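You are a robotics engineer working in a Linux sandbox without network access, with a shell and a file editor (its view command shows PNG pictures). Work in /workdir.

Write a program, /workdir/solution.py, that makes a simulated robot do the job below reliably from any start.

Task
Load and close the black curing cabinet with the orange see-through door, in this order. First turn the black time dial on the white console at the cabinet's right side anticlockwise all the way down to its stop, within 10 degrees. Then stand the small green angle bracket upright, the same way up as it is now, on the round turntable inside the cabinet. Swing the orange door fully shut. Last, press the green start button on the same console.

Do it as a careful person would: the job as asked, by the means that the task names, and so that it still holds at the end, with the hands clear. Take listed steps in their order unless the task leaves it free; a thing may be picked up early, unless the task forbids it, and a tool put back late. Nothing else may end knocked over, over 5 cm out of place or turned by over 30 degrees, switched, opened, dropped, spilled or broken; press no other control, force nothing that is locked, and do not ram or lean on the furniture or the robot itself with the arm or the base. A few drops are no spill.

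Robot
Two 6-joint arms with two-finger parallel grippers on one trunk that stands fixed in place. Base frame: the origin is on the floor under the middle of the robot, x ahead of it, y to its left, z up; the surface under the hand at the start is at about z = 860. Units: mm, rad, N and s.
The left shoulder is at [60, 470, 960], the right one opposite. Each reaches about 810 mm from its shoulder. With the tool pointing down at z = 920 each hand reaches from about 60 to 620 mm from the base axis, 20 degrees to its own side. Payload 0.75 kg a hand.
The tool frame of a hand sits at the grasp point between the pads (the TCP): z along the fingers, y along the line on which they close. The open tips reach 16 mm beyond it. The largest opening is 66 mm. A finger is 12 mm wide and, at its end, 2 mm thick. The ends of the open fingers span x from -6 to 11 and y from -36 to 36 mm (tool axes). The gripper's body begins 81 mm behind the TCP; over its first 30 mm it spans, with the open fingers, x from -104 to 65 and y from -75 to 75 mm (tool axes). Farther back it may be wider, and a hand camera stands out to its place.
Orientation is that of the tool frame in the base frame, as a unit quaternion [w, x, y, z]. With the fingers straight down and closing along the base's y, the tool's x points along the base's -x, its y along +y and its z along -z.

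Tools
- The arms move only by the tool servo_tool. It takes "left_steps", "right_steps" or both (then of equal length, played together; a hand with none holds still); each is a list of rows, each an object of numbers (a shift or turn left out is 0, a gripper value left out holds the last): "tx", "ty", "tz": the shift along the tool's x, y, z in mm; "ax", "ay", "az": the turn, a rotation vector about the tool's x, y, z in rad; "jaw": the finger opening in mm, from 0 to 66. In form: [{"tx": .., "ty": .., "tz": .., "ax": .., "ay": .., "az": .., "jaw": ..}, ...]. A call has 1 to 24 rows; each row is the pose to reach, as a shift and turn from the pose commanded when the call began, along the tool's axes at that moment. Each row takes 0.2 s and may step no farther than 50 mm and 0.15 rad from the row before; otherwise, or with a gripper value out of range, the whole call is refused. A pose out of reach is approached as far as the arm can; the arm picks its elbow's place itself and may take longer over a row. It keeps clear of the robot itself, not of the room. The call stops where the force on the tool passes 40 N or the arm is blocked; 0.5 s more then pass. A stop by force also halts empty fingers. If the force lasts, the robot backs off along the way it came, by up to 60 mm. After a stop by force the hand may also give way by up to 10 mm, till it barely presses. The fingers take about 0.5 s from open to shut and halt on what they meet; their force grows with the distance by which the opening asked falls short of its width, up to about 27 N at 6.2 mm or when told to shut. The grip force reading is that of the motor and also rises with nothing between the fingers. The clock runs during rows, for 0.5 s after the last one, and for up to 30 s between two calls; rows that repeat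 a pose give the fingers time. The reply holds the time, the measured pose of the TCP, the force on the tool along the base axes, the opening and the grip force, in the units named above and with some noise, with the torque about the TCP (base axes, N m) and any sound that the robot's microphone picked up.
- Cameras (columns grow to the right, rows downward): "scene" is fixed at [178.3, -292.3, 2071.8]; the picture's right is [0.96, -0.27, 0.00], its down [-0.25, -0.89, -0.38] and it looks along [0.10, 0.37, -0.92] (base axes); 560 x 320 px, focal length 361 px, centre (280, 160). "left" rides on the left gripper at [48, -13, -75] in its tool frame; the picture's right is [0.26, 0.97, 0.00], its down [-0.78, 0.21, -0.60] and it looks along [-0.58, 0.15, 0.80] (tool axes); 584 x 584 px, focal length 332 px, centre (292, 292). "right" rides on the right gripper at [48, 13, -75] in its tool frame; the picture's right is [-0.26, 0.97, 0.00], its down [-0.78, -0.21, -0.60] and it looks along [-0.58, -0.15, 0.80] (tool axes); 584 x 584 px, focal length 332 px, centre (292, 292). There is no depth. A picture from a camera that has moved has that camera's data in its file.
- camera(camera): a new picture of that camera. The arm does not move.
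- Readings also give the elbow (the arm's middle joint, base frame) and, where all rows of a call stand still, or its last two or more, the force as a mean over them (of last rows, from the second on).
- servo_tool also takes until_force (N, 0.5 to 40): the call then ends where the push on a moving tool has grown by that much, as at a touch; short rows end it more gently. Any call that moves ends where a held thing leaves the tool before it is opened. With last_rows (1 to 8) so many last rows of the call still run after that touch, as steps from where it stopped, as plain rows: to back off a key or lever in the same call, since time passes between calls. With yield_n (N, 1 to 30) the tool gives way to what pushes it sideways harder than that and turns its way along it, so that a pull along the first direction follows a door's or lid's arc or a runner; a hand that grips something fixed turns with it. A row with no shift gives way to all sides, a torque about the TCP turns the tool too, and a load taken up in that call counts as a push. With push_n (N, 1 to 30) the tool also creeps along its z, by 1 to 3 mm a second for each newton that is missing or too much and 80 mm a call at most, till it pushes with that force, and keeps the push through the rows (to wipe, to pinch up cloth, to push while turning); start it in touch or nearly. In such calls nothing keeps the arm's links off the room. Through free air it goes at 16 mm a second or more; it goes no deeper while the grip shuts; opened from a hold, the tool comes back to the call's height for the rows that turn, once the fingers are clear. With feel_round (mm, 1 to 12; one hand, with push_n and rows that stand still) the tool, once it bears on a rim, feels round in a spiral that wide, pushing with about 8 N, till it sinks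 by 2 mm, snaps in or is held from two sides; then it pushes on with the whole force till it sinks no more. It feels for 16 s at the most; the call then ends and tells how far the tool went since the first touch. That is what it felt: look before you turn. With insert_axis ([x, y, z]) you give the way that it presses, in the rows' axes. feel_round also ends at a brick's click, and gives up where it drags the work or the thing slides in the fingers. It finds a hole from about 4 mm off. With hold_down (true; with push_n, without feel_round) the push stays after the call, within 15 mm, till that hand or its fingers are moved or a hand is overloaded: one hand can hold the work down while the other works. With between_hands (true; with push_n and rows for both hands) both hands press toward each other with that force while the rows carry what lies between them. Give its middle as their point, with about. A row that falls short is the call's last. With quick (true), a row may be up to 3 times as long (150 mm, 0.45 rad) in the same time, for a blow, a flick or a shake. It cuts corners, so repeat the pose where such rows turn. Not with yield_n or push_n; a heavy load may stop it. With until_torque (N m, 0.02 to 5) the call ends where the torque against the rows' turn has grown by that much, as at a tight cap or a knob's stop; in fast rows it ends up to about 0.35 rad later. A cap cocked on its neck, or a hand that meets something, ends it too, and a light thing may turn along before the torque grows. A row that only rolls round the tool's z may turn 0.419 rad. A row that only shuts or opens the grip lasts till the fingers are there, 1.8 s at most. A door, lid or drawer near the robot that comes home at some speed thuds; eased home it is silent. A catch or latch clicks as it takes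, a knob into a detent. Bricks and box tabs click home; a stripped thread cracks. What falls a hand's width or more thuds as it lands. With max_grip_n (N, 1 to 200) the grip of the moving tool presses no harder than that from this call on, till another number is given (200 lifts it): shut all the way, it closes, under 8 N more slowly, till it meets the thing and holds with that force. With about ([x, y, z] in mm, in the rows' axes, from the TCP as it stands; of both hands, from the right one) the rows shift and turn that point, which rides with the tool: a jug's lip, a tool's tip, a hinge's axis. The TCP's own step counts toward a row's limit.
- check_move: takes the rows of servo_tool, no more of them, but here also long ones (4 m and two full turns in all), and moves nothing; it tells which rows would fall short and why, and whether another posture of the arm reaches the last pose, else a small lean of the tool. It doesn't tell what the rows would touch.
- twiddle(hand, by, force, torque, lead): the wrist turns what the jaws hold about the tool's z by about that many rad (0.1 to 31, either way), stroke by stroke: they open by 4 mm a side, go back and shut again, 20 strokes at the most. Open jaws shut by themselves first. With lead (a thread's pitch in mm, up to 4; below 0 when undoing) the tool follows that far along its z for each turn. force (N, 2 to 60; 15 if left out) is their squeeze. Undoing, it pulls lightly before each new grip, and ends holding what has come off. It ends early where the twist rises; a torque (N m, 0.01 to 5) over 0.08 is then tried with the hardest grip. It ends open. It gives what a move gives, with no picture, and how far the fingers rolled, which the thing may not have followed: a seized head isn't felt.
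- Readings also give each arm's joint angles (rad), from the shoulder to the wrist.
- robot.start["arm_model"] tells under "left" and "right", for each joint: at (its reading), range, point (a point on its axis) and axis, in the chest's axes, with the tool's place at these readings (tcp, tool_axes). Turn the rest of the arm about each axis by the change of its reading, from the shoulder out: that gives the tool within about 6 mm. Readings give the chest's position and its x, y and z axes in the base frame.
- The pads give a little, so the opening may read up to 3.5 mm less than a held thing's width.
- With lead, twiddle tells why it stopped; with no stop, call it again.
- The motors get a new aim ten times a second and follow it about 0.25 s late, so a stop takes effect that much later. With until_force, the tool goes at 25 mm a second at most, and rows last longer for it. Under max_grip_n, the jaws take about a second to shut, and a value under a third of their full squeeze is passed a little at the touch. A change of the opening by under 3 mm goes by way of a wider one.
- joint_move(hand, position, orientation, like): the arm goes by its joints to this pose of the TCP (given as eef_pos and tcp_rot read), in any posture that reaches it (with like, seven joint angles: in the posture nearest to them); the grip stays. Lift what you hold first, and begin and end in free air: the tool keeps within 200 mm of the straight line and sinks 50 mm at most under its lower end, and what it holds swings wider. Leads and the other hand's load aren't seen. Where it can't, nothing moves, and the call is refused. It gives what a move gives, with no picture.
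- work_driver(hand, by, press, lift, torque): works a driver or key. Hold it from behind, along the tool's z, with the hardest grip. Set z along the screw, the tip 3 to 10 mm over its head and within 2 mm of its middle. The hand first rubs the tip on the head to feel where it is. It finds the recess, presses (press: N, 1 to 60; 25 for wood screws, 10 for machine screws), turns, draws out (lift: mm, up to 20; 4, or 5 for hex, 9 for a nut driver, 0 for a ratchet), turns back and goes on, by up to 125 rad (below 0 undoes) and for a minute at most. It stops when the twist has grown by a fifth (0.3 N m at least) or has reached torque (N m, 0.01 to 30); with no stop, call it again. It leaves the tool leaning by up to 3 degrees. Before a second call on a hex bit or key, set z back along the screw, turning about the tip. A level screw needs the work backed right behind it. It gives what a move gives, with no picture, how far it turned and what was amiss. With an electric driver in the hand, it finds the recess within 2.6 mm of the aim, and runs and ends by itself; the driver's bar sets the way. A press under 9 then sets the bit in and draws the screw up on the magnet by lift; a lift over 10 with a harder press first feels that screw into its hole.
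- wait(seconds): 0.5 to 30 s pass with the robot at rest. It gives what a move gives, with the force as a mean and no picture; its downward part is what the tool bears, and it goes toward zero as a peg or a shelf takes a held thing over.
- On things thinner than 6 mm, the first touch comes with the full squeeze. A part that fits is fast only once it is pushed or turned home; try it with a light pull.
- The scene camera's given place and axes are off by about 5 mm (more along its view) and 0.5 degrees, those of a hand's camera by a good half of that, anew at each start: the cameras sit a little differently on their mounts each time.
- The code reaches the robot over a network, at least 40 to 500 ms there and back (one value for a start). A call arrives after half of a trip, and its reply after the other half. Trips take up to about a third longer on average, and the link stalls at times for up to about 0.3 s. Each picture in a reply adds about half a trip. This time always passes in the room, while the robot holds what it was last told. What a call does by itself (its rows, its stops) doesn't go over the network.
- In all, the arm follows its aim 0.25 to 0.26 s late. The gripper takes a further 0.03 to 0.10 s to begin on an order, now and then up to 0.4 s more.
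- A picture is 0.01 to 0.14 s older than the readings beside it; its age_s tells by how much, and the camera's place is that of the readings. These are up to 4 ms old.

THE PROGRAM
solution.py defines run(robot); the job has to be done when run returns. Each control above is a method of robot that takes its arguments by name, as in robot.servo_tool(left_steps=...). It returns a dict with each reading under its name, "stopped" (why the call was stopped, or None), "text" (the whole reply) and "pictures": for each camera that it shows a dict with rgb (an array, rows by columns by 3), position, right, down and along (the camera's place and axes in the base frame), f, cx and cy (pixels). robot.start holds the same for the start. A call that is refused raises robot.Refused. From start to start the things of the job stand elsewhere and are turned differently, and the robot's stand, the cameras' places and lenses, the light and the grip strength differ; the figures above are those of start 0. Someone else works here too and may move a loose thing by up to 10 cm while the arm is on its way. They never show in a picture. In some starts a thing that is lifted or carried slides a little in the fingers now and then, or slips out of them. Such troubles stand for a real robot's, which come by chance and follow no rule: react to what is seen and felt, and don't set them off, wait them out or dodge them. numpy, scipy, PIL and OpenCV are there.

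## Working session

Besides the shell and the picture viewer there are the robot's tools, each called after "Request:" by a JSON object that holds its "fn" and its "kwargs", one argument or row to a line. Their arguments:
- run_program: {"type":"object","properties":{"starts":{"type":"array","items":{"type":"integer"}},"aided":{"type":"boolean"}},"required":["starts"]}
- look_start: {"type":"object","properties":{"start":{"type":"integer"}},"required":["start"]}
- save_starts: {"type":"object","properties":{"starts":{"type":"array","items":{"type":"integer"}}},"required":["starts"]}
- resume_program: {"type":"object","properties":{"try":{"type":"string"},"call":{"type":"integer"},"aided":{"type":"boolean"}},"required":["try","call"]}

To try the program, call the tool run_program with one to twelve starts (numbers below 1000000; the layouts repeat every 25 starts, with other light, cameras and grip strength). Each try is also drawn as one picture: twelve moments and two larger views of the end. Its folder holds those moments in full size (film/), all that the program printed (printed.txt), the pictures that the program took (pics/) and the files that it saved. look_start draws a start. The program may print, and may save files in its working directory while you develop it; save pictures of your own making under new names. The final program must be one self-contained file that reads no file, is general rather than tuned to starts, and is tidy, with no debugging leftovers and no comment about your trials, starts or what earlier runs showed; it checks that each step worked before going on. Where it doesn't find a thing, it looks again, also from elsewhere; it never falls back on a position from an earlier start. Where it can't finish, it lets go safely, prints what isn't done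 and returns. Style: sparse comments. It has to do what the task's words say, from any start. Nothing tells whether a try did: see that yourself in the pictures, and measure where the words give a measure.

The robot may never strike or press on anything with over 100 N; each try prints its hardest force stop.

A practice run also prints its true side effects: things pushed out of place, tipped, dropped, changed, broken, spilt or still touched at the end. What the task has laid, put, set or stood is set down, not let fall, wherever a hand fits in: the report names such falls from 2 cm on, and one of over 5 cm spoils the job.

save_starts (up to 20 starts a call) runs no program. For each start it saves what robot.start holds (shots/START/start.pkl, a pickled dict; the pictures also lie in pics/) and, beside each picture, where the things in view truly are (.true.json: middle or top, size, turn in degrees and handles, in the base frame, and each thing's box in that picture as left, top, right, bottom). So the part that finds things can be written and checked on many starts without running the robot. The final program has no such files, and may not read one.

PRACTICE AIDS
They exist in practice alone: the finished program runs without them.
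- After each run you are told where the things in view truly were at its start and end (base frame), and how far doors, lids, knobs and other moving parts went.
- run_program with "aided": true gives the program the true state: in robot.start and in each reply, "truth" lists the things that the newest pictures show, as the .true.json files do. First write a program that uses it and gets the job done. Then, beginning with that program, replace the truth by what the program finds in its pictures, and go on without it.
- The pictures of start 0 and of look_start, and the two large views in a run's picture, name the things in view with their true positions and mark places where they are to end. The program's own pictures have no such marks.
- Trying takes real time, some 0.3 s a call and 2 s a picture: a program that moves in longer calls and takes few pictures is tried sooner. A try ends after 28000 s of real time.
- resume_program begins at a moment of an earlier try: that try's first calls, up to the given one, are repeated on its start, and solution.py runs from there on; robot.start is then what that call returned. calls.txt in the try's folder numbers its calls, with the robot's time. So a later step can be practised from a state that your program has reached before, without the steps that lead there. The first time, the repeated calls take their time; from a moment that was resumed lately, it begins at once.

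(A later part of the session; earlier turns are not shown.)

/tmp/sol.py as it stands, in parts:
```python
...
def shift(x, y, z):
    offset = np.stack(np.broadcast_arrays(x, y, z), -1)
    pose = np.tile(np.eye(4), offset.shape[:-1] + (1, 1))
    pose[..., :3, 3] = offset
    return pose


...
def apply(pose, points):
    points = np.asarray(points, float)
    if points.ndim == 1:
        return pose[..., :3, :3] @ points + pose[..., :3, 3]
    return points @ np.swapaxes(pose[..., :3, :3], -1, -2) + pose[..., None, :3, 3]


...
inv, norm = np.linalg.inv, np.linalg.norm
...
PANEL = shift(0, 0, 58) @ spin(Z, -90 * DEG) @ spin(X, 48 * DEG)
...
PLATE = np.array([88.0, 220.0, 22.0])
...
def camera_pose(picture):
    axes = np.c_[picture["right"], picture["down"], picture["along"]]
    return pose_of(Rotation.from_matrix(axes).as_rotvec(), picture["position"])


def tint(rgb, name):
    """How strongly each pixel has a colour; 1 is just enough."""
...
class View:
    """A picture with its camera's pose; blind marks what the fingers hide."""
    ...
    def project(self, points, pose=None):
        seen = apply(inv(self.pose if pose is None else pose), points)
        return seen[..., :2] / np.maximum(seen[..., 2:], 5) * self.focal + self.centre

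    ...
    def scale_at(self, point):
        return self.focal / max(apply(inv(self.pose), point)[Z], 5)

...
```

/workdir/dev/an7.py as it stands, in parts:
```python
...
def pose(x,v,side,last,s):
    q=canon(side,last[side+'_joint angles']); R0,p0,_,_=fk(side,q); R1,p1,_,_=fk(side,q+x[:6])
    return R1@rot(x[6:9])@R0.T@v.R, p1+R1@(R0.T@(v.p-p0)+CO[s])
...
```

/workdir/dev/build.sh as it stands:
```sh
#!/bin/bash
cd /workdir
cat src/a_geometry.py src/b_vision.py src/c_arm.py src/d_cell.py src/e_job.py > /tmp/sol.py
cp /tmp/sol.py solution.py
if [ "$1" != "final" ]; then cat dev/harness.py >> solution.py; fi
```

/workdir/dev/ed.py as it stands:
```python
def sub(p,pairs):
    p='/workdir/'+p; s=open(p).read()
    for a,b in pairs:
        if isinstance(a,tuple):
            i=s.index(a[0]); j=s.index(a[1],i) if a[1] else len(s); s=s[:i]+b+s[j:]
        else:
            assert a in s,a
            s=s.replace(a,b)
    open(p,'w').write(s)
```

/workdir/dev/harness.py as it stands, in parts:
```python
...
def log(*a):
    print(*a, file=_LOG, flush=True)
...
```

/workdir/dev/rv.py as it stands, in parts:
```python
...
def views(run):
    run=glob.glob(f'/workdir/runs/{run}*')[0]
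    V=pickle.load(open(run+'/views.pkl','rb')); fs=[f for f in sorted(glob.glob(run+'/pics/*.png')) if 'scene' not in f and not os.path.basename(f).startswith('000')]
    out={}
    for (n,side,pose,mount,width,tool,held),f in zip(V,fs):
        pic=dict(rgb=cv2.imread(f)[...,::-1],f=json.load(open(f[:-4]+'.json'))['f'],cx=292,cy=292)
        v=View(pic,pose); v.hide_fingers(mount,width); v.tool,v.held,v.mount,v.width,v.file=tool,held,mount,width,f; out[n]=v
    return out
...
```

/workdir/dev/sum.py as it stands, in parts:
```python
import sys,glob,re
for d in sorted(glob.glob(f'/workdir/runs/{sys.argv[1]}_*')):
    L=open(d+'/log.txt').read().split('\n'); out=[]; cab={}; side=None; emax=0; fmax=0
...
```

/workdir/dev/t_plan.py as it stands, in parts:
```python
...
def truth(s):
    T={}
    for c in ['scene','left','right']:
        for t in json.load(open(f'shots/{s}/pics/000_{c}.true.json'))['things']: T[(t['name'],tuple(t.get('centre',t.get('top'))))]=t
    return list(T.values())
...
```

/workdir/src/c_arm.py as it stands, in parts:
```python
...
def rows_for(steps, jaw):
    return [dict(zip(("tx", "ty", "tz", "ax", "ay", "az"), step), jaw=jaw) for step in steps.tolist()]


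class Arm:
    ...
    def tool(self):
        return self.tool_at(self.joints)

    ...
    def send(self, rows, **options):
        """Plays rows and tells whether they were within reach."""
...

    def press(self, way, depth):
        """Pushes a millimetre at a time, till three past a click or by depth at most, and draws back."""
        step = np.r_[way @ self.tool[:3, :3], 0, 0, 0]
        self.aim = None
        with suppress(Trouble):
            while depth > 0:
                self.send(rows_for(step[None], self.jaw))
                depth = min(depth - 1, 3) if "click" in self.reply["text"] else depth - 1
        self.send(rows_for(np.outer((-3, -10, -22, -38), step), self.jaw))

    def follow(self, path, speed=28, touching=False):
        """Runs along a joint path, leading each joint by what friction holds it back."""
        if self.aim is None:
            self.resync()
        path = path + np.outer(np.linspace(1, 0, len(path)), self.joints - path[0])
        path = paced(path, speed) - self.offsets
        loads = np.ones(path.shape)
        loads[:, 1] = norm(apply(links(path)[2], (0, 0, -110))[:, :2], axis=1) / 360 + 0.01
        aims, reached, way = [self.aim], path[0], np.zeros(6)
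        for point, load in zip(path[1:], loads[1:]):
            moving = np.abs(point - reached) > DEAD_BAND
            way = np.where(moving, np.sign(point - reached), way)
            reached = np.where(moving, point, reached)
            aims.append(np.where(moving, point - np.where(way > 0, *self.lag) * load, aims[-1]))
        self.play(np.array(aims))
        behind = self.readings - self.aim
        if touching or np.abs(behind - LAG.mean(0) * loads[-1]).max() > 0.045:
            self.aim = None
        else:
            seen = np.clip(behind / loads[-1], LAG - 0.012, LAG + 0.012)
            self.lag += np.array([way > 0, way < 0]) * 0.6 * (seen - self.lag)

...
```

Request:
{"fn": "run_program", "kwargs": {
  "starts": [400,402,403,405,406,407,408,409,412,413,414,416]
}}

```text
start 400: the program ran to its end; ended at 282 s after 195 calls; force stops 0; side effects: none; picture: runs/026_start400/film.png
truly, at the start (base frame, mm): curing cabinet time dial middle [534.0, 40.0, 925.0], turned to 100.0 degrees (shut 0.0, open 100.0); resin bracket middle [455.0, -194.0, 878.0], turned -143.0 degrees; curing cabinet turntable plate top [630.0, 260.0, 882.0], turned -90.0 degrees; curing cabinet door middle [386.0, 396.0, 991.0], turned to 100.0 degrees (shut 0.0, open 105.0); curing cabinet start button middle [538.0, -27.0, 921.0], slid to -0.0 (shut 0.0, open 3.0); resin bracket middle [395.0, 353.0, 878.0], turned -95.0 degrees; curing cabinet power switch middle [536.0, 107.0, 931.0], turned to 44.0 degrees (shut 0.0, open 44.0); curing cabinet turntable middle [630.0, 260.0, 878.0], turned to 0.0 degrees (shut 0.0, open 360.0); resin bracket middle [395.0, 533.0, 878.0], turned -88.0 degrees; vacuum chamber lid middle [621.0, -320.0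, 977.0], turned to -0.0 degrees (shut 0.0, open 92.0)
truly, at the end (base frame, mm): curing cabinet time dial middle [534.0, 40.0, 925.0], turned to -0.0 degrees (shut 0.0, open 100.0); curing cabinet door middle [509.0, 256.0, 991.0], turned to -0.0 degrees (shut 0.0, open 105.0); curing cabinet start button middle [538.0, -27.0, 921.0], slid to -0.0 (shut 0.0, open 3.0); silicone mould middle [400.0, -530.0, 879.0], turned -90.0 degrees; resin bracket middle [395.0, 533.0, 878.0], turned -88.0 degrees; resin bracket middle [399.0, 354.0, 878.0], turned -93.0 degrees; vacuum chamber pump switch middle [513.0, -525.0, 925.0], turned to -0.0 degrees (shut 0.0, open 44.0); silicone mould middle [400.0, -640.0, 879.0], turned -85.0 degrees; vacuum chamber vent dial middle [555.0, -433.0, 931.0], turned to 90.0 degrees (shut 0.0, open 90.0)
truly, parts that move: curing cabinet time dial turns from 0 (shut) to 100 (open) degrees: 100 at the start, -0 to 100 on the way, -0 at the end; curing cabinet door turns from 0 (shut) to 105 (open) degrees: 100 at the start, -0 to 100 on the way, -0 at the end; curing cabinet start button slides from 0 (shut) to 3 (open) mm: -0 at the start, -0 to 3 on the way, -0 at the end; curing cabinet power switch turns from 0 (shut) to 44 (open) degrees: 44 at the start, 44 to 44 on the way, 44 at the end; curing cabinet turntable turns from 0 (shut) to 360 (open) degrees: 0 at the start, 0 to 4.7 on the way, 4.6 at the end; vacuum chamber lid turns from 0 (shut) to 92 (open) degrees: -0 at the start, -0 to -0 on the way, -0 at the end; vacuum chamber vent dial turns from 0 (shut) to 90 (open) degrees: 90 at the start, 90 to 90 on the way, 90 at the end; print bench motor mount drawer slides from 0 (shut) to 328 (open) mm: 0 at the start,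 0 to 0 on the way, 0 at the end

start 402: the program ran to its end; ended at 200 s after 117 calls; force stops 0; side effects: none; picture: runs/026_start402/film.png
truly, at the start (base frame, mm): curing cabinet time dial middle [484.0, -310.0, 925.0], turned to 100.0 degrees (shut 0.0, open 100.0); resin bracket middle [288.0, -285.0, 878.0], turned 157.0 degrees; curing cabinet door middle [336.0, 46.0, 991.0], turned to 100.0 degrees (shut 0.0, open 105.0); curing cabinet start button middle [488.0, -377.0, 921.0], slid to -0.0 (shut 0.0, open 3.0); filament spool middle [355.0, 570.0, 885.0], turned -90.0 degrees; filament dryer power switch middle [484.0, 317.0, 920.0], turned to -0.0 degrees (shut 0.0, open 44.0); curing cabinet power switch middle [486.0, -243.0, 931.0], turned to 44.0 degrees (shut 0.0, open 44.0); filament dryer lid middle [577.0, 465.0, 951.0], turned to -0.0 degrees (shut 0.0, open 92.0); resin bracket middle [446.0, 300.0, 878.0], turned -88.0 degrees; filament dryer heat dial middle [491.0, 250.0, 921.0], turned to -0.0 degrees (shut 0.0, open 100.0); filament printer start button middle [457.0, 780.0, 927.0], slid to -0.0 (shut 0.0, open 3.0); filament dryer start button middle [494.0, 183.0, 917.0], slid to -0.0 (shut 0.0, open 3.0)
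truly, at the end (base frame, mm): curing cabinet time dial middle [484.0, -310.0, 925.0], turned to -0.0 degrees (shut 0.0, open 100.0); curing cabinet door middle [459.0, -94.0, 991.0], turned to -0.0 degrees (shut 0.0, open 105.0); curing cabinet start button middle [488.0, -377.0, 921.0], slid to -0.0 (shut 0.0, open 3.0); filament spool middle [355.0, 570.0, 885.0], turned -90.0 degrees; filament dryer power switch middle [484.0, 317.0, 920.0], turned to -0.0 degrees (shut 0.0, open 44.0); filament dryer lid middle [577.0, 465.0, 951.0], turned to -0.0 degrees (shut 0.0, open 92.0); resin bracket middle [446.0, 300.0, 878.0], turned -88.0 degrees; filament dryer heat dial middle [491.0, 250.0, 921.0], turned to -0.0 degrees (shut 0.0, open 100.0)
truly, parts that move: curing cabinet time dial turns from 0 (shut) to 100 (open) degrees: 100 at the start, -0 to 100 on the way, -0 at the end; curing cabinet door turns from 0 (shut) to 105 (open) degrees: 100 at the start, -0 to 100 on the way, -0 at the end; curing cabinet start button slides from 0 (shut) to 3 (open) mm: -0 at the start, -0 to 3 on the way, -0 at the end; filament dryer power switch turns from 0 (shut) to 44 (open) degrees: -0 at the start, -0 to -0 on the way, -0 at the end; curing cabinet power switch turns from 0 (shut) to 44 (open) degrees: 44 at the start, 44 to 44 on the way, 44 at the end; filament dryer lid turns from 0 (shut) to 92 (open) degrees: -0 at the start, -0 to -0 on the way, -0 at the end; filament dryer heat dial turns from 0 (shut) to 100 (open) degrees: -0 at the start, -0 to -0 on the way, -0 at the end; filament printer start button slides from 0 (shut) to 3 (open) mm: -0 at the start, -0 to -0 on the way, -0 at the end

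start 403: the program ran to its end; ended at 288 s after 154 calls; force stops 0; side effects: none; picture: runs/026_start403/film.png
truly, at the start (base frame, mm): curing cabinet time dial middle [484.0, -10.0, 925.0], turned to 100.0 degrees (shut 0.0, open 100.0); resin bracket middle [351.0, 1.0, 878.0], turned 42.0 degrees; curing cabinet turntable plate top [580.0, 210.0, 882.0], turned -90.0 degrees; curing cabinet door middle [336.0, 346.0, 991.0], turned to 100.0 degrees (shut 0.0, open 105.0); curing cabinet start button middle [488.0, -77.0, 921.0], slid to -0.0 (shut 0.0, open 3.0); curing cabinet power switch middle [486.0, 57.0, 931.0], turned to 44.0 degrees (shut 0.0, open 44.0); curing cabinet turntable middle [580.0, 210.0, 878.0], turned to 0.0 degrees (shut 0.0, open 360.0); print bench motor mount drawer middle [450.0, 130.0, 693.0], slid to 0.0 (shut 0.0, open 328.0)
truly, at the end (base frame, mm): curing cabinet time dial middle [484.0, -10.0, 925.0], turned to -0.0 degrees (shut 0.0, open 100.0); curing cabinet door middle [459.0, 206.0, 991.0], turned to -0.0 degrees (shut 0.0, open 105.0); curing cabinet start button middle [488.0, -77.0, 921.0], slid to -0.0 (shut 0.0, open 3.0); silicone mould middle [350.0, -580.0, 879.0], turned -90.0 degrees; vacuum chamber pump switch middle [463.0, -575.0, 925.0], turned to -0.0 degrees (shut 0.0, open 44.0); filament dryer start button middle [494.0, 483.0, 917.0], slid to -0.0 (shut 0.0, open 3.0); filament dryer heat dial middle [491.0, 550.0, 921.0], turned to -0.0 degrees (shut 0.0, open 100.0); vacuum chamber vent dial middle [505.0, -483.0, 931.0], turned to 90.0 degrees (shut 0.0, open 90.0); silicone mould middle [350.0, -690.0, 879.0], turned -85.0 degrees; vacuum chamber lid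 middle [571.0, -370.0, 977.0], turned to -0.0 degrees (shut 0.0, open 92.0)
truly, parts that move: curing cabinet time dial turns from 0 (shut) to 100 (open) degrees: 100 at the start, -0 to 100 on the way, -0 at the end; curing cabinet door turns from 0 (shut) to 105 (open) degrees: 100 at the start, -0 to 100 on the way, -0 at the end; curing cabinet start button slides from 0 (shut) to 3 (open) mm: -0 at the start, -0 to 3 on the way, -0 at the end; curing cabinet power switch turns from 0 (shut) to 44 (open) degrees: 44 at the start, 44 to 44 on the way, 44 at the end; curing cabinet turntable turns from 0 (shut) to 360 (open) degrees: 0 at the start, -4.1 to 0 on the way, -3.8 at the end; print bench motor mount drawer slides from 0 (shut) to 328 (open) mm: 0 at the start, 0 to 0 on the way, 0 at the end; vacuum chamber lid turns from 0 (shut) to 92 (open) degrees: -0 at the start, -0 to -0 on the way, -0 at the end; vacuum chamber pump switch turns from 0 (shut) to 44 (open) degrees: -0 at the start, -0 to -0 on the way, -0 at the end
Trying again: the bracket sits badly in the fingers.

start 405: the program ran to its end; ended at 180 s after 121 calls; force stops 0; side effects: none; picture: runs/026_start405/film.png
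truly, at the start (base frame, mm): curing cabinet time dial middle [484.0, -210.0, 925.0], turned to 100.0 degrees (shut 0.0, open 100.0); resin bracket middle [371.0, -26.0, 878.0], turned 15.0 degrees; curing cabinet turntable plate top [580.0, 10.0, 882.0], turned -90.0 degrees; curing cabinet door middle [336.0, 146.0, 991.0], turned to 100.0 degrees (shut 0.0, open 105.0); curing cabinet start button middle [488.0, -277.0, 921.0], slid to -0.0 (shut 0.0, open 3.0); curing cabinet power switch middle [486.0, -143.0, 931.0], turned to 44.0 degrees (shut 0.0, open 44.0); curing cabinet turntable middle [580.0, 10.0, 878.0], turned to 0.0 degrees (shut 0.0, open 360.0)
truly, at the end (base frame, mm): curing cabinet time dial middle [484.0, -210.0, 925.0], turned to -0.0 degrees (shut 0.0, open 100.0); resin bracket middle [574.0, 42.0, 900.0], turned 46.0 degrees; curing cabinet turntable plate top [580.0, 10.0, 882.0], turned -144.0 degrees; curing cabinet door middle [459.0, 6.0, 991.0], turned to -0.0 degrees (shut 0.0, open 105.0); curing cabinet start button middle [488.0, -277.0, 921.0], slid to -0.0 (shut 0.0, open 3.0); vacuum chamber lid middle [571.0, -570.0, 977.0], turned to -0.0 degrees (shut 0.0, open 92.0); filament dryer lid middle [577.0, 565.0, 951.0], turned to -0.0 degrees (shut 0.0, open 92.0); vacuum chamber vent dial middle [505.0, -683.0, 931.0], turned to 90.0 degrees (shut 0.0, open 90.0)
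truly, parts that move: curing cabinet time dial turns from 0 (shut) to 100 (open) degrees: 100 at the start, -0 to 100 on the way, -0 at the end; curing cabinet door turns from 0 (shut) to 105 (open) degrees: 100 at the start, -0 to 100 on the way, -0 at the end; curing cabinet start button slides from 0 (shut) to 3 (open) mm: -0 at the start, -0 to 3 on the way, -0 at the end; curing cabinet power switch turns from 0 (shut) to 44 (open) degrees: 44 at the start, 44 to 44 on the way, 44 at the end; curing cabinet turntable turns from 0 (shut) to 360 (open) degrees: 0 at the start, -0.1 to 251.3 on the way, 251.3 at the end; filament dryer lid turns from 0 (shut) to 92 (open) degrees: -0 at the start, -0 to -0 on the way, -0 at the end; vacuum chamber lid turns from 0 (shut) to 92 (open) degrees: -0 at the start, -0 to -0 on the way, -0 at the end; filament dryer start button slides from 0 (shut) to 3 (open) mm: -0 at the start, -0 to -0 on the way, -0 at the end

start 406: the program ran to its end; ended at 161 s after 104 calls; force stops 0; side effects: none; picture: runs/026_start406/film.png
truly, at the start (base frame, mm): curing cabinet time dial middle [584.0, -360.0, 925.0], turned to 100.0 degrees (shut 0.0, open 100.0); resin bracket middle [507.0, -515.0, 878.0], turned -120.0 degrees; curing cabinet door middle [436.0, -4.0, 991.0], turned to 100.0 degrees (shut 0.0, open 105.0); curing cabinet start button middle [588.0, -427.0, 921.0], slid to -0.0 (shut 0.0, open 3.0); filament spool middle [455.0, 520.0, 885.0], turned -90.0 degrees; filament printer stop button middle [557.0, 667.0, 927.0], slid to -0.0 (shut 0.0, open 3.0); filament dryer lid middle [677.0, 415.0, 951.0], turned to -0.0 degrees (shut 0.0, open 92.0); filament dryer power switch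 middle [584.0, 267.0, 920.0], turned to -0.0 degrees (shut 0.0, open 44.0); curing cabinet power switch middle [586.0, -293.0, 931.0], turned to 44.0 degrees (shut 0.0, open 44.0); resin bracket middle [445.0, 209.0, 878.0], turned -88.0 degrees; filament dryer heat dial middle [591.0, 200.0, 921.0], turned to -0.0 degrees (shut 0.0, open 100.0); filament printer power switch middle [547.0, 793.0, 926.0], turned to -0.0 degrees (shut 0.0, open 44.0); filament dryer start button middle [594.0, 133.0, 917.0], slid to -0.0 (shut 0.0, open 3.0)
truly, at the end (base frame, mm): curing cabinet time dial middle [584.0, -360.0, 925.0], turned to -0.0 degrees (shut 0.0, open 100.0); curing cabinet door middle [559.0, -144.0, 991.0], turned to -0.0 degrees (shut 0.0, open 105.0); curing cabinet start button middle [588.0, -427.0, 921.0], slid to -0.0 (shut 0.0, open 3.0); filament spool middle [455.0, 520.0, 885.0], turned -90.0 degrees
truly, parts that move: curing cabinet time dial turns from 0 (shut) to 100 (open) degrees: 100 at the start, -0 to 100 on the way, -0 at the end; curing cabinet door turns from 0 (shut) to 105 (open) degrees: 100 at the start, -0 to 100 on the way, -0 at the end; curing cabinet start button slides from 0 (shut) to 3 (open) mm: -0 at the start, -0 to 3 on the way, -0 at the end; filament printer stop button slides from 0 (shut) to 3 (open) mm: -0 at the start, -0 to -0 on the way, -0 at the end; filament dryer lid turns from 0 (shut) to 92 (open) degrees: -0 at the start, -0 to -0 on the way, -0 at the end; filament dryer power switch turns from 0 (shut) to 44 (open) degrees: -0 at the start, -0 to -0 on the way, -0 at the end; curing cabinet power switch turns from 0 (shut) to 44 (open) degrees: 44 at the start, 44 to 44 on the way, 44 at the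 end; filament dryer heat dial turns from 0 (shut) to 100 (open) degrees: -0 at the start, -0 to -0 on the way, -0 at the end

start 407: the program ran to its end; ended at 222 s after 117 calls; force stops 0; side effects: none; picture: runs/026_start407/film.png
truly, at the start (base frame, mm): curing cabinet time dial middle [484.0, -10.0, 925.0], turned to 100.0 degrees (shut 0.0, open 100.0); resin bracket middle [311.0, -47.0, 878.0], turned -98.0 degrees; curing cabinet turntable plate top [580.0, 210.0, 882.0], turned -90.0 degrees; curing cabinet door middle [336.0, 346.0, 991.0], turned to 100.0 degrees (shut 0.0, open 105.0); vacuum chamber pump switch middle [463.0, -575.0, 925.0], turned to -0.0 degrees (shut 0.0, open 44.0); silicone mould middle [350.0, -690.0, 879.0], turned -85.0 degrees; silicone mould middle [350.0, -580.0, 879.0], turned -90.0 degrees; vacuum chamber vent dial middle [505.0, -483.0, 931.0], turned to 90.0 degrees (shut 0.0, open 90.0); insert press lever middle [504.0, -923.0, 1118.0], turned to -0.0 degrees (shut 0.0, open 72.0); motor mount middle [345.0, -920.0, 870.0], turned -94.0 degrees; curing cabinet turntable middle [580.0, 210.0, 878.0], turned to 0.0 degrees (shut 0.0, open 360.0); vacuum chamber lid middle [571.0, -370.0, 977.0], turned to -0.0 degrees (shut 0.0, open 92.0); filament dryer heat dial middle [491.0, 550.0, 921.0], turned to -0.0 degrees (shut 0.0, open 100.0); vacuum chamber cord middle [756.0, -583.0, 871.0]
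truly, at the end (base frame, mm): curing cabinet time dial middle [484.0, -10.0, 925.0], turned to -0.0 degrees (shut 0.0, open 100.0); curing cabinet door middle [459.0, 206.0, 991.0], turned to -0.0 degrees (shut 0.0, open 105.0); curing cabinet start button middle [488.0, -77.0, 921.0], slid to -0.0 (shut 0.0, open 3.0); resin bracket middle [345.0, 470.0, 878.0], turned -95.0 degrees; silicone mould middle [350.0, -580.0, 879.0], turned -90.0 degrees; vacuum chamber pump switch middle [463.0, -575.0, 925.0], turned to -0.0 degrees (shut 0.0, open 44.0); vacuum chamber vent dial middle [505.0, -483.0, 931.0], turned to 90.0 degrees (shut 0.0, open 90.0); filament dryer start button middle [494.0, 483.0, 917.0], slid to -0.0 (shut 0.0, open 3.0); filament dryer heat dial middle [491.0, 550.0, 921.0], turned to -0.0 degrees (shut 0.0, open 100.0); vacuum chamber lid middle [571.0, -370.0, 977.0], turned to -0.0 degrees (shut 0.0, open 92.0); silicone mould middle [350.0, -690.0, 879.0], turned -85.0 degrees
truly, parts that move: curing cabinet time dial turns from 0 (shut) to 100 (open) degrees: 100 at the start, -0 to 100 on the way, -0 at the end; curing cabinet door turns from 0 (shut) to 105 (open) degrees: 100 at the start, -0 to 100 on the way, -0 at the end; vacuum chamber pump switch turns from 0 (shut) to 44 (open) degrees: -0 at the start, -0 to -0 on the way, -0 at the end; vacuum chamber vent dial turns from 0 (shut) to 90 (open) degrees: 90 at the start, 90 to 90 on the way, 90 at the end; insert press lever turns from 0 (shut) to 72 (open) degrees: -0 at the start, -0 to -0 on the way, -0 at the end; curing cabinet turntable turns from 0 (shut) to 360 (open) degrees: 0 at the start, -0.7 to 274.6 on the way, 274.6 at the end; vacuum chamber lid turns from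 0 (shut) to 92 (open) degrees: -0 at the start, -0 to -0 on the way, -0 at the end; filament dryer heat dial turns from 0 (shut) to 100 (open) degrees: -0 at the start, -0 to -0 on the way, -0 at the end

start 408: the program ran to its end; ended at 162 s after 117 calls; force stops 0; side effects: none; picture: runs/026_start408/film.png
truly, at the start (base frame, mm): curing cabinet time dial middle [484.0, -310.0, 925.0], turned to 100.0 degrees (shut 0.0, open 100.0); resin bracket middle [339.0, -149.0, 878.0], turned -69.0 degrees; curing cabinet door middle [336.0, 46.0, 991.0], turned to 100.0 degrees (shut 0.0, open 105.0); curing cabinet start button middle [488.0, -377.0, 921.0], slid to -0.0 (shut 0.0, open 3.0); filament dryer lid middle [577.0, 465.0, 951.0], turned to -0.0 degrees (shut 0.0, open 92.0); filament spool middle [355.0, 570.0, 885.0], turned -90.0 degrees; resin bracket middle [345.0, 408.0, 878.0], turned -88.0 degrees; filament dryer power switch middle [484.0, 317.0, 920.0], turned to -0.0 degrees (shut 0.0, open 44.0); filament dryer heat dial middle [491.0, 250.0, 921.0], turned to -0.0 degrees (shut 0.0, open 100.0); filament printer stop button middle [457.0, 717.0, 927.0], slid to -0.0 (shut 0.0, open 3.0); resin bracket middle [345.0, 228.0, 878.0], turned -95.0 degrees; filament dryer start button middle [494.0, 183.0, 917.0], slid to -0.0 (shut 0.0, open 3.0); filament printer start button middle [457.0, 780.0, 927.0], slid to -0.0 (shut 0.0, open 3.0); filament printer power switch middle [447.0, 843.0, 926.0], turned to -0.0 degrees (shut 0.0, open 44.0); vacuum chamber lid middle [571.0, -670.0, 977.0], turned to -0.0 degrees (shut 0.0, open 92.0); curing cabinet turntable middle [580.0, -90.0, 878.0], turned to 0.0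 degrees (shut 0.0, open 360.0)
truly, at the end (base frame, mm): curing cabinet time dial middle [484.0, -310.0, 925.0], turned to -0.0 degrees (shut 0.0, open 100.0); curing cabinet door middle [459.0, -94.0, 991.0], turned to -0.0 degrees (shut 0.0, open 105.0); curing cabinet start button middle [488.0, -377.0, 921.0], slid to -0.0 (shut 0.0, open 3.0); filament spool middle [355.0, 570.0, 885.0], turned -90.0 degrees; resin bracket middle [345.0, 408.0, 878.0], turned -88.0 degrees; filament dryer power switch middle [484.0, 317.0, 920.0], turned to -0.0 degrees (shut 0.0, open 44.0); filament dryer lid middle [577.0, 465.0, 951.0], turned to -0.0 degrees (shut 0.0, open 92.0); resin bracket middle [345.0, 228.0, 878.0], turned -95.0 degrees; filament printer stop button middle [457.0, 717.0, 927.0], slid to -0.0 (shut 0.0, open 3.0); filament dryer heat dial middle [491.0, 250.0, 921.0], turned to -0.0 degrees (shut 0.0, open 100.0); vacuum chamber lid middle [571.0, -670.0, 977.0], turned to -0.0 degrees (shut 0.0, open 92.0)
truly, parts that move: curing cabinet time dial turns from 0 (shut) to 100 (open) degrees: 100 at the start, -0 to 100 on the way, -0 at the end; curing cabinet door turns from 0 (shut) to 105 (open) degrees: 100 at the start, -0 to 100 on the way, -0 at the end; curing cabinet start button slides from 0 (shut) to 3 (open) mm: -0 at the start, -0 to 3 on the way, -0 at the end; filament dryer lid turns from 0 (shut) to 92 (open) degrees: -0 at the start, -0 to -0 on the way, -0 at the end; filament dryer power switch turns from 0 (shut) to 44 (open) degrees: -0 at the start, -0 to -0 on the way, -0 at the end; filament dryer heat dial turns from 0 (shut) to 100 (open) degrees: -0 at the start, -0 to -0 on the way, -0 at the end; filament printer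 stop button slides from 0 (shut) to 3 (open) mm: -0 at the start, -0 to -0 on the way, -0 at the end; filament dryer start button slides from 0 (shut) to 3 (open) mm: -0 at the start, -0 to -0 on the way, -0 at the end
Trying again: the bracket sits badly in the fingers.

start 409: the program ran to its end; ended at 155 s after 115 calls; force stops 0; side effects: none; picture: runs/026_start409/film.png
truly, at the start (base frame, mm): curing cabinet time dial middle [584.0, -310.0, 925.0], turned to 100.0 degrees (shut 0.0, open 100.0); resin bracket middle [497.0, -268.0, 878.0], turned 109.0 degrees; curing cabinet door middle [436.0, 46.0, 991.0], turned to 100.0 degrees (shut 0.0, open 105.0); curing cabinet start button middle [588.0, -377.0, 921.0], slid to -0.0 (shut 0.0, open 3.0); filament spool middle [455.0, 570.0, 885.0], turned -90.0 degrees; resin bracket middle [445.0, 372.0, 878.0], turned -88.0 degrees; filament dryer power switch middle [584.0, 317.0, 920.0], turned to -0.0 degrees (shut 0.0, open 44.0); filament dryer lid middle [677.0, 465.0, 951.0], turned to -0.0 degrees (shut 0.0, open 92.0); filament dryer heat dial middle [591.0, 250.0, 921.0], turned to -0.0 degrees (shut 0.0, open 100.0); curing cabinet power switch middle [586.0, -243.0, 931.0], turned to 44.0 degrees (shut 0.0, open 44.0); resin bracket middle [445.0, 192.0, 878.0], turned -95.0 degrees; filament dryer start button middle [594.0, 183.0, 917.0], slid to -0.0 (shut 0.0, open 3.0)
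truly, at the end (base frame, mm): curing cabinet time dial middle [584.0, -310.0, 925.0], turned to -0.0 degrees (shut 0.0, open 100.0); curing cabinet door middle [559.0, -94.0, 991.0], turned to -0.0 degrees (shut 0.0, open 105.0); curing cabinet start button middle [588.0, -377.0, 921.0], slid to -0.0 (shut 0.0, open 3.0); filament spool middle [455.0, 570.0, 885.0], turned -90.0 degrees; resin bracket middle [445.0, 372.0, 878.0], turned -88.0 degrees
truly, parts that move: curing cabinet time dial turns from 0 (shut) to 100 (open) degrees: 100 at the start, -0 to 100 on the way, -0 at the end; curing cabinet door turns from 0 (shut) to 105 (open) degrees: 100 at the start, -0 to 100 on the way, -0 at the end; curing cabinet start button slides from 0 (shut) to 3 (open) mm: -0 at the start, -0 to 3 on the way, -0 at the end; filament dryer power switch turns from 0 (shut) to 44 (open) degrees: -0 at the start, -0 to -0 on the way, -0 at the end; filament dryer lid turns from 0 (shut) to 92 (open) degrees: -0 at the start, -0 to -0 on the way, -0 at the end; filament dryer heat dial turns from 0 (shut) to 100 (open) degrees: -0 at the start, -0 to -0 on the way, -0 at the end; curing cabinet power switch turns from 0 (shut) to 44 (open) degrees: 44 at the start, 44 to 44 on the way, 44 at the end; filament dryer start button slides from 0 (shut) to 3 (open) mm: -0 at the start, -0 to -0 on the way, -0 at the end

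start 412: the program ran to its end; ended at 153 s after 100 calls; force stops 0; side effects: none; picture: runs/026_start412/film.png
truly, at the start (base frame, mm): curing cabinet time dial middle [584.0, -310.0, 925.0], turned to 100.0 degrees (shut 0.0, open 100.0); resin bracket middle [494.0, -313.0, 878.0], turned 17.0 degrees; curing cabinet door middle [436.0, 46.0, 991.0], turned to 100.0 degrees (shut 0.0, open 105.0); curing cabinet start button middle [588.0, -377.0, 921.0], slid to -0.0 (shut 0.0, open 3.0); filament spool middle [455.0, 570.0, 885.0], turned -90.0 degrees; curing cabinet power switch middle [586.0, -243.0, 931.0], turned to 44.0 degrees (shut 0.0, open 44.0); filament printer stop button middle [557.0, 717.0, 927.0], slid to -0.0 (shut 0.0, open 3.0); filament dryer lid middle [677.0, 465.0, 951.0], turned to -0.0 degrees (shut 0.0, open 92.0); resin bracket middle [445.0, 170.0, 878.0], turned -95.0 degrees
truly, at the end (base frame, mm): curing cabinet time dial middle [584.0, -310.0, 925.0], turned to -0.0 degrees (shut 0.0, open 100.0); curing cabinet door middle [559.0, -94.0, 991.0], turned to -0.0 degrees (shut 0.0, open 105.0); curing cabinet start button middle [588.0, -377.0, 921.0], slid to -0.0 (shut 0.0, open 3.0); filament spool middle [455.0, 570.0, 885.0], turned -90.0 degrees
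truly, parts that move: curing cabinet time dial turns from 0 (shut) to 100 (open) degrees: 100 at the start, -0 to 100 on the way, -0 at the end; curing cabinet door turns from 0 (shut) to 105 (open) degrees: 100 at the start, -0 to 100 on the way, -0 at the end; curing cabinet start button slides from 0 (shut) to 3 (open) mm: -0 at the start, -0 to 3 on the way, -0 at the end; curing cabinet power switch turns from 0 (shut) to 44 (open) degrees: 44 at the start, 44 to 44 on the way, 44 at the end; filament printer stop button slides from 0 (shut) to 3 (open) mm: -0 at the start, -0 to -0 on the way, -0 at the end; filament dryer lid turns from 0 (shut) to 92 (open) degrees: -0 at the start, -0 to -0 on the way, -0 at the end; vacuum chamber lid turns from 0 (shut) to 92 (open) degrees: -0 at the start, -0 to -0 on the way, -0 at the end; curing cabinet turntable turns from 0 (shut) to 360 (open) degrees: 0 at the start, -0.6 to 152.6 on the way, 152.6 at the end

start 413: the program ran to its end; ended at 142 s after 98 calls; force stops 1, the hardest at 40 N; side effects: none; picture: runs/026_start413/film.png
truly, at the start (base frame, mm): curing cabinet time dial middle [484.0, -210.0, 925.0], turned to 100.0 degrees (shut 0.0, open 100.0); resin bracket middle [397.0, -375.0, 878.0], turned -13.0 degrees; curing cabinet door middle [336.0, 146.0, 991.0], turned to 100.0 degrees (shut 0.0, open 105.0); curing cabinet start button middle [488.0, -277.0, 921.0], slid to -0.0 (shut 0.0, open 3.0); filament dryer power switch middle [484.0, 417.0, 920.0], turned to -0.0 degrees (shut 0.0, open 44.0); resin bracket middle [345.0, 355.0, 878.0], turned -88.0 degrees; curing cabinet power switch middle [486.0, -143.0, 931.0], turned to 44.0 degrees (shut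 0.0, open 44.0); filament dryer heat dial middle [491.0, 350.0, 921.0], turned to -0.0 degrees (shut 0.0, open 100.0); filament spool middle [355.0, 670.0, 885.0], turned -90.0 degrees; filament dryer lid middle [577.0, 565.0, 951.0], turned to -0.0 degrees (shut 0.0, open 92.0); resin bracket middle [345.0, 175.0, 878.0], turned -95.0 degrees
truly, at the end (base frame, mm): curing cabinet time dial middle [484.0, -210.0, 925.0], turned to -0.0 degrees (shut 0.0, open 100.0); curing cabinet door middle [459.0, 6.0, 991.0], turned to -0.0 degrees (shut 0.0, open 105.0); resin bracket middle [345.0, 355.0, 878.0], turned -88.0 degrees; filament dryer power switch middle [484.0, 417.0, 920.0], turned to -0.0 degrees (shut 0.0, open 44.0); filament dryer heat dial middle [491.0, 350.0, 921.0], turned to -0.0 degrees (shut 0.0, open 100.0); filament spool middle [355.0, 670.0, 885.0], turned -90.0 degrees; vacuum chamber lid middle [571.0, -570.0, 977.0], turned to -0.0 degrees (shut 0.0, open 92.0); filament dryer lid middle [577.0, 565.0, 951.0], turned to -0.0 degrees (shut 0.0, open 92.0); vacuum chamber vent dial middle [505.0, -683.0, 931.0], turned to 90.0 degrees (shut 0.0, open 90.0)
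truly, parts that move: curing cabinet time dial turns from 0 (shut) to 100 (open) degrees: 100 at the start, -0 to 100 on the way, -0 at the end; curing cabinet door turns from 0 (shut) to 105 (open) degrees: 100 at the start, -0 to 100 on the way, -0 at the end; curing cabinet start button slides from 0 (shut) to 3 (open) mm: -0 at the start, -0 to 2.5 on the way, -0 at the end; filament dryer power switch turns from 0 (shut) to 44 (open) degrees: -0 at the start, -0 to -0 on the way, -0 at the end; curing cabinet power switch turns from 0 (shut) to 44 (open) degrees: 44 at the start, 44 to 44 on the way, 44 at the end; filament dryer heat dial turns from 0 (shut) to 100 (open) degrees: -0 at the start, -0 to -0 on the way, -0 at the end; filament dryer lid turns from 0 (shut) to 92 (open) degrees: -0 at the start, -0 to -0 on the way, -0 at the end; vacuum chamber lid turns from 0 (shut) to 92 (open) degrees: -0 at the start, -0 to -0 on the way, -0 at the end

start 414: the program ran to its end; ended at 198 s after 123 calls; force stops 1, the hardest at 43 N; side effects: none; picture: runs/026_start414/film.png
truly, at the start (base frame, mm): curing cabinet time dial middle [584.0, -310.0, 925.0], turned to 100.0 degrees (shut 0.0, open 100.0); resin bracket middle [424.0, -155.0, 878.0], turned 138.0 degrees; curing cabinet turntable plate top [680.0, -90.0, 882.0], turned -90.0 degrees; curing cabinet door middle [436.0, 46.0, 991.0], turned to 100.0 degrees (shut 0.0, open 105.0); curing cabinet start button middle [588.0, -377.0, 921.0], slid to -0.0 (shut 0.0, open 3.0); resin bracket middle [445.0, 195.0, 878.0], turned -95.0 degrees; curing cabinet power switch middle [586.0, -243.0, 931.0], turned to 44.0 degrees (shut 0.0, open 44.0); filament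 dryer start button middle [594.0, 183.0, 917.0], slid to -0.0 (shut 0.0, open 3.0); filament dryer heat dial middle [591.0, 250.0, 921.0], turned to -0.0 degrees (shut 0.0, open 100.0); resin bracket middle [445.0, 375.0, 878.0], turned -88.0 degrees
truly, at the end (base frame, mm): curing cabinet time dial middle [584.0, -310.0, 925.0], turned to -0.0 degrees (shut 0.0, open 100.0); curing cabinet turntable plate top [680.0, -90.0, 882.0], turned 63.0 degrees; curing cabinet door middle [559.0, -94.0, 991.0], turned to -0.0 degrees (shut 0.0, open 105.0); curing cabinet start button middle [588.0, -377.0, 921.0], slid to -0.0 (shut 0.0, open 3.0); filament spool middle [455.0, 570.0, 885.0], turned -90.0 degrees; resin bracket middle [445.0, 375.0, 878.0], turned -88.0 degrees
truly, parts that move: curing cabinet time dial turns from 0 (shut) to 100 (open) degrees: 100 at the start, -0 to 100 on the way, -0 at the end; curing cabinet door turns from 0 (shut) to 105 (open) degrees: 100 at the start, -0 to 100 on the way, -0 at the end; curing cabinet start button slides from 0 (shut) to 3 (open) mm: -0 at the start, -0 to 3 on the way, -0 at the end; curing cabinet power switch turns from 0 (shut) to 44 (open) degrees: 44 at the start, 44 to 44 on the way, 44 at the end; filament dryer start button slides from 0 (shut) to 3 (open) mm: -0 at the start, -0 to -0 on the way, -0 at the end; filament dryer heat dial turns from 0 (shut) to 100 (open) degrees: -0 at the start, -0 to -0 on the way, -0 at the end; vacuum chamber lid turns from 0 (shut) to 92 (open) degrees: -0 at the start, -0 to -0 on the way, -0 at the end; curing cabinet turntable turns from 0 (shut) to 360 (open) degrees: 0 at the start, -1 to 152.7 on the way, 152.7 at the end
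Trying again: the right arm stopped in row 13 (right hand): the force on the tool passed its limit at 43 N (the readings are from after the stop); the commanded pose is now the measured one.

start 416: the program ran to its end; ended at 175 s after 116 calls; force stops 0; side effects: none; picture: runs/026_start416/film.png
truly, at the start (base frame, mm): curing cabinet time dial middle [584.0, -310.0, 925.0], turned to 100.0 degrees (shut 0.0, open 100.0); resin bracket middle [447.0, -255.0, 878.0], turned 135.0 degrees; curing cabinet door middle [436.0, 46.0, 991.0], turned to 100.0 degrees (shut 0.0, open 105.0); curing cabinet start button middle [588.0, -377.0, 921.0], slid to -0.0 (shut 0.0, open 3.0); filament spool middle [455.0, 570.0, 885.0], turned -90.0 degrees; filament dryer power switch middle [584.0, 317.0, 920.0], turned to -0.0 degrees (shut 0.0, open 44.0); resin bracket middle [517.0, 300.0, 878.0], turned -88.0 degrees; filament dryer lid middle [677.0, 465.0, 951.0], turned to -0.0 degrees (shut 0.0, open 92.0); filament dryer heat dial middle [591.0, 250.0, 921.0], turned to -0.0 degrees (shut 0.0, open 100.0); filament dryer start button middle [594.0, 183.0, 917.0], slid to -0.0 (shut 0.0, open 3.0)
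truly, at the end (base frame, mm): curing cabinet time dial middle [584.0, -310.0, 925.0], turned to -0.0 degrees (shut 0.0, open 100.0); curing cabinet door middle [559.0, -94.0, 991.0], turned to -0.0 degrees (shut 0.0, open 105.0); curing cabinet start button middle [588.0, -377.0, 921.0], slid to -0.0 (shut 0.0, open 3.0); filament spool middle [455.0, 570.0, 885.0], turned -90.0 degrees
truly, parts that move: curing cabinet time dial turns from 0 (shut) to 100 (open) degrees: 100 at the start, -0 to 100 on the way, -0 at the end; curing cabinet door turns from 0 (shut) to 105 (open) degrees: 100 at the start, -0 to 100 on the way, -0 at the end; curing cabinet start button slides from 0 (shut) to 3 (open) mm: -0 at the start, -0 to 3 on the way, -0 at the end; filament dryer power switch turns from 0 (shut) to 44 (open) degrees: -0 at the start, -0 to -0 on the way, -0 at the end; filament dryer lid turns from 0 (shut) to 92 (open) degrees: -0 at the start, -0 to -0 on the way, -0 at the end; filament dryer heat dial turns from 0 (shut) to 100 (open) degrees: -0 at the start, -0 to -0 on the way, -0 at the end; filament dryer start button slides from 0 (shut) to 3 (open) mm: -0 at the start, -0 to -0 on the way, -0 at the end; curing cabinet power switch turns from 0 (shut) to 44 (open) degrees: 44 at the start, 44 to 44 on the way, 44 at the end
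```

```bash
cd /workdir && cat > dev/endsheet.py <<'EOF'
import sys,glob,json,os; sys.path.insert(0,'/tmp'); sys.path.insert(0,'dev')
from sol import *
from t_plan import truth
tiles=[]
for d in sorted(glob.glob(f'runs/{sys.argv[1]}_*')):
    s=int(d.split('start')[1]); th=truth(s%25)
    D=np.array([t for t in th if t['name']=='curing cabinet time dial'][0]['pivot'])-[0,0,58]
    pics=[p for p in sorted(glob.glob(d+'/pics/*.png')) if 'scene' not in p and '000_' not in p]
    def load(p):
        j=json.load(open(p[:-4]+'.json')); j['rgb']=cv2.imread(p)[...,::-1]
        return View(j,inv(shift(*D))@camera_pose(j))
    def crop(v,place,half):
        c=v.project(np.array(place,float)); r=half*v.scale_at(np.array(place,float))
        M=np.array([[100/r,0,100-c[0]*100/r],[0,100/r,100-c[1]*100/r]]); return cv2.warpAffine(v.rgb,M,(200,200))
    best=None
    for p in pics:
        v=load(p); place=PLATE+(-15,0,16)
        if norm(v.pose[:3,3]-place)<260 and (tint(crop(v,place,60),'green')>1).mean()>.03: best=crop(v,place,95)
    last=crop(load(pics[-1]),apply(PANEL,(0,30,0)),115)
    t=np.hstack([best if best is not None else np.zeros_like(last),last]); cv2.putText(t,str(s),(4,20),0,.7,(255,255,0),2); tiles.append(t)
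while len(tiles)%3: tiles.append(np.zeros_like(tiles[0]))
cv2.imwrite(f'/tmp/end_{sys.argv[1]}.png',np.vstack([np.hstack(tiles[i:i+3]) for i in range(0,len(tiles),3)])[...,::-1])
EOF
python dev/endsheet.py 026 && echo ok; for s in 413 414; do echo $s; cat runs/026_start$s/printed.txt | cut -c1-100; tail -30 runs/026_start$s/calls.txt | tr '\n' ';' | sed 's/servo_tool/s/g'; echo; done
```

```text
ok
413
69 101.7 s s;70 102.5 s joint_move;71 103.9 s s;72 109.1 s s;73 113.1 s s;74 113.2 s camera;75 115.5 s s;76 118.0 s s;77 118.8 s joint_move;78 120.3 s s;79 122.2 s s;80 122.2 s camera;81 124.8 s s;82 124.8 s camera;83 125.8 s s;84 125.9 s camera;85 127.4 s s;86 128.4 s s;87 129.6 s s;88 130.4 s s;89 131.1 s s;90 131.9 s s;91 132.7 s s;92 133.4 s s;93 134.1 s s;94 135.4 s s;95 136.3 s joint_move;96 137.9 s s;97 137.9 s camera;98 141.7 s s;
414
Trying again: the right arm stopped in row 13 (right hand): the force on the tool passed its limit a
94 155.9 s camera;95 157.1 s joint_move;96 159.4 s s;97 163.0 s s;98 163.9 s joint_move;99 165.2 s s;100 166.7 s s;101 168.1 s s;102 171.3 s s;103 171.5 s camera;104 175.5 s s;105 175.7 s camera;106 176.9 s s;107 177.1 s camera;108 179.0 s s;109 180.1 s s;110 181.4 s s;111 182.4 s s;112 183.3 s s;113 184.3 s s;114 185.2 s s;115 186.1 s s;116 187.1 s s;117 188.0 s s;118 188.9 s s;119 190.4 s s;120 191.4 s joint_move;121 193.3 s s;122 193.5 s camera;123 197.5 s s;
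```

View /tmp/end_026.png

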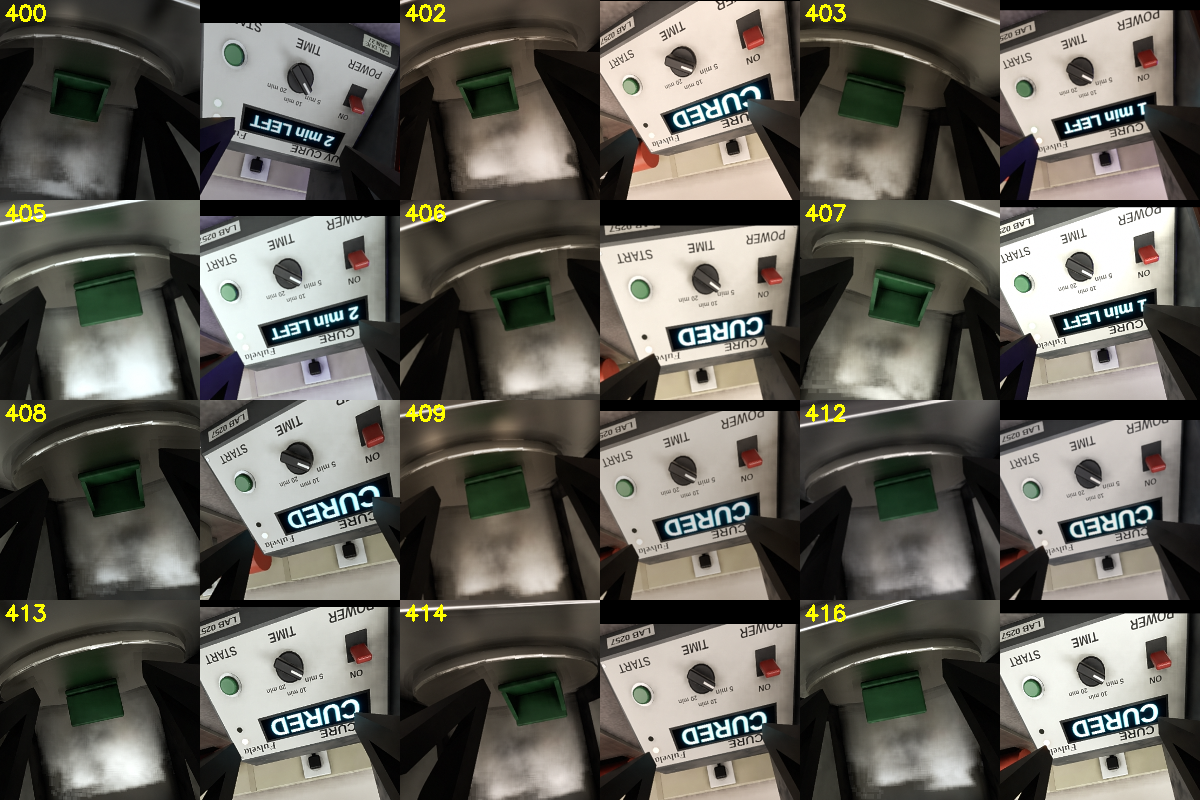

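```bash
cd /workdir && python - <<'EOF'
import sys; sys.path.insert(0,'dev')
from ed import sub
sub('src/c_arm.py',[
(('    def press(self, way, depth):','    def follow('),'''    def press(self, way, depth):
        """Pushes a millimetre at a time till a click or by depth at most, then briefly a little more, and lets off."""
        step = np.r_[way @ self.tool[:3, :3], 0, 0, 0]
        self.aim = None
        try:
            for _ in range(depth):
                self.send(rows_for(step[None], self.jaw))
                if "click" in self.reply["text"]:
                    break
            self.send(rows_for(np.outer((1, 2, -4, -16, -38), step), self.jaw))
        except Trouble:
            self.send(rows_for(np.outer((-4, -16, -38), step), self.jaw))

'''),
])
EOF
bash dev/build.sh final; awk 'length>120' solution.py; python - <<'EOF'
import glob,cv2,numpy as np
rows=[]
for s in (403,408):
    P=[p for p in sorted(glob.glob(f'/workdir/runs/026_start{s}/pics/*.png')) if 'scene' not in p and '000_' not in p]
    keep=[]
    for p in P:
        im=cv2.imread(p); b,g,r=np.moveaxis(np.log(cv2.GaussianBlur(im,(0,0),1).astype(float)+2),-1,0)
        if ((g-np.maximum(r,b))>.19).sum()>2500:
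            t=cv2.resize(im[130:470,120:460],(150,150)); cv2.putText(t,f'{s}:'+p.split('/')[-1][:3],(2,14),0,.5,(0,255,255),1); keep.append(t)
    keep=keep[:9]+[np.zeros((150,150,3),np.uint8)]*(9-len(keep[:9])); rows.append(np.hstack(keep))
cv2.imwrite('/tmp/bad.png',np.vstack(rows))
EOF
```

```text
(no output)
```

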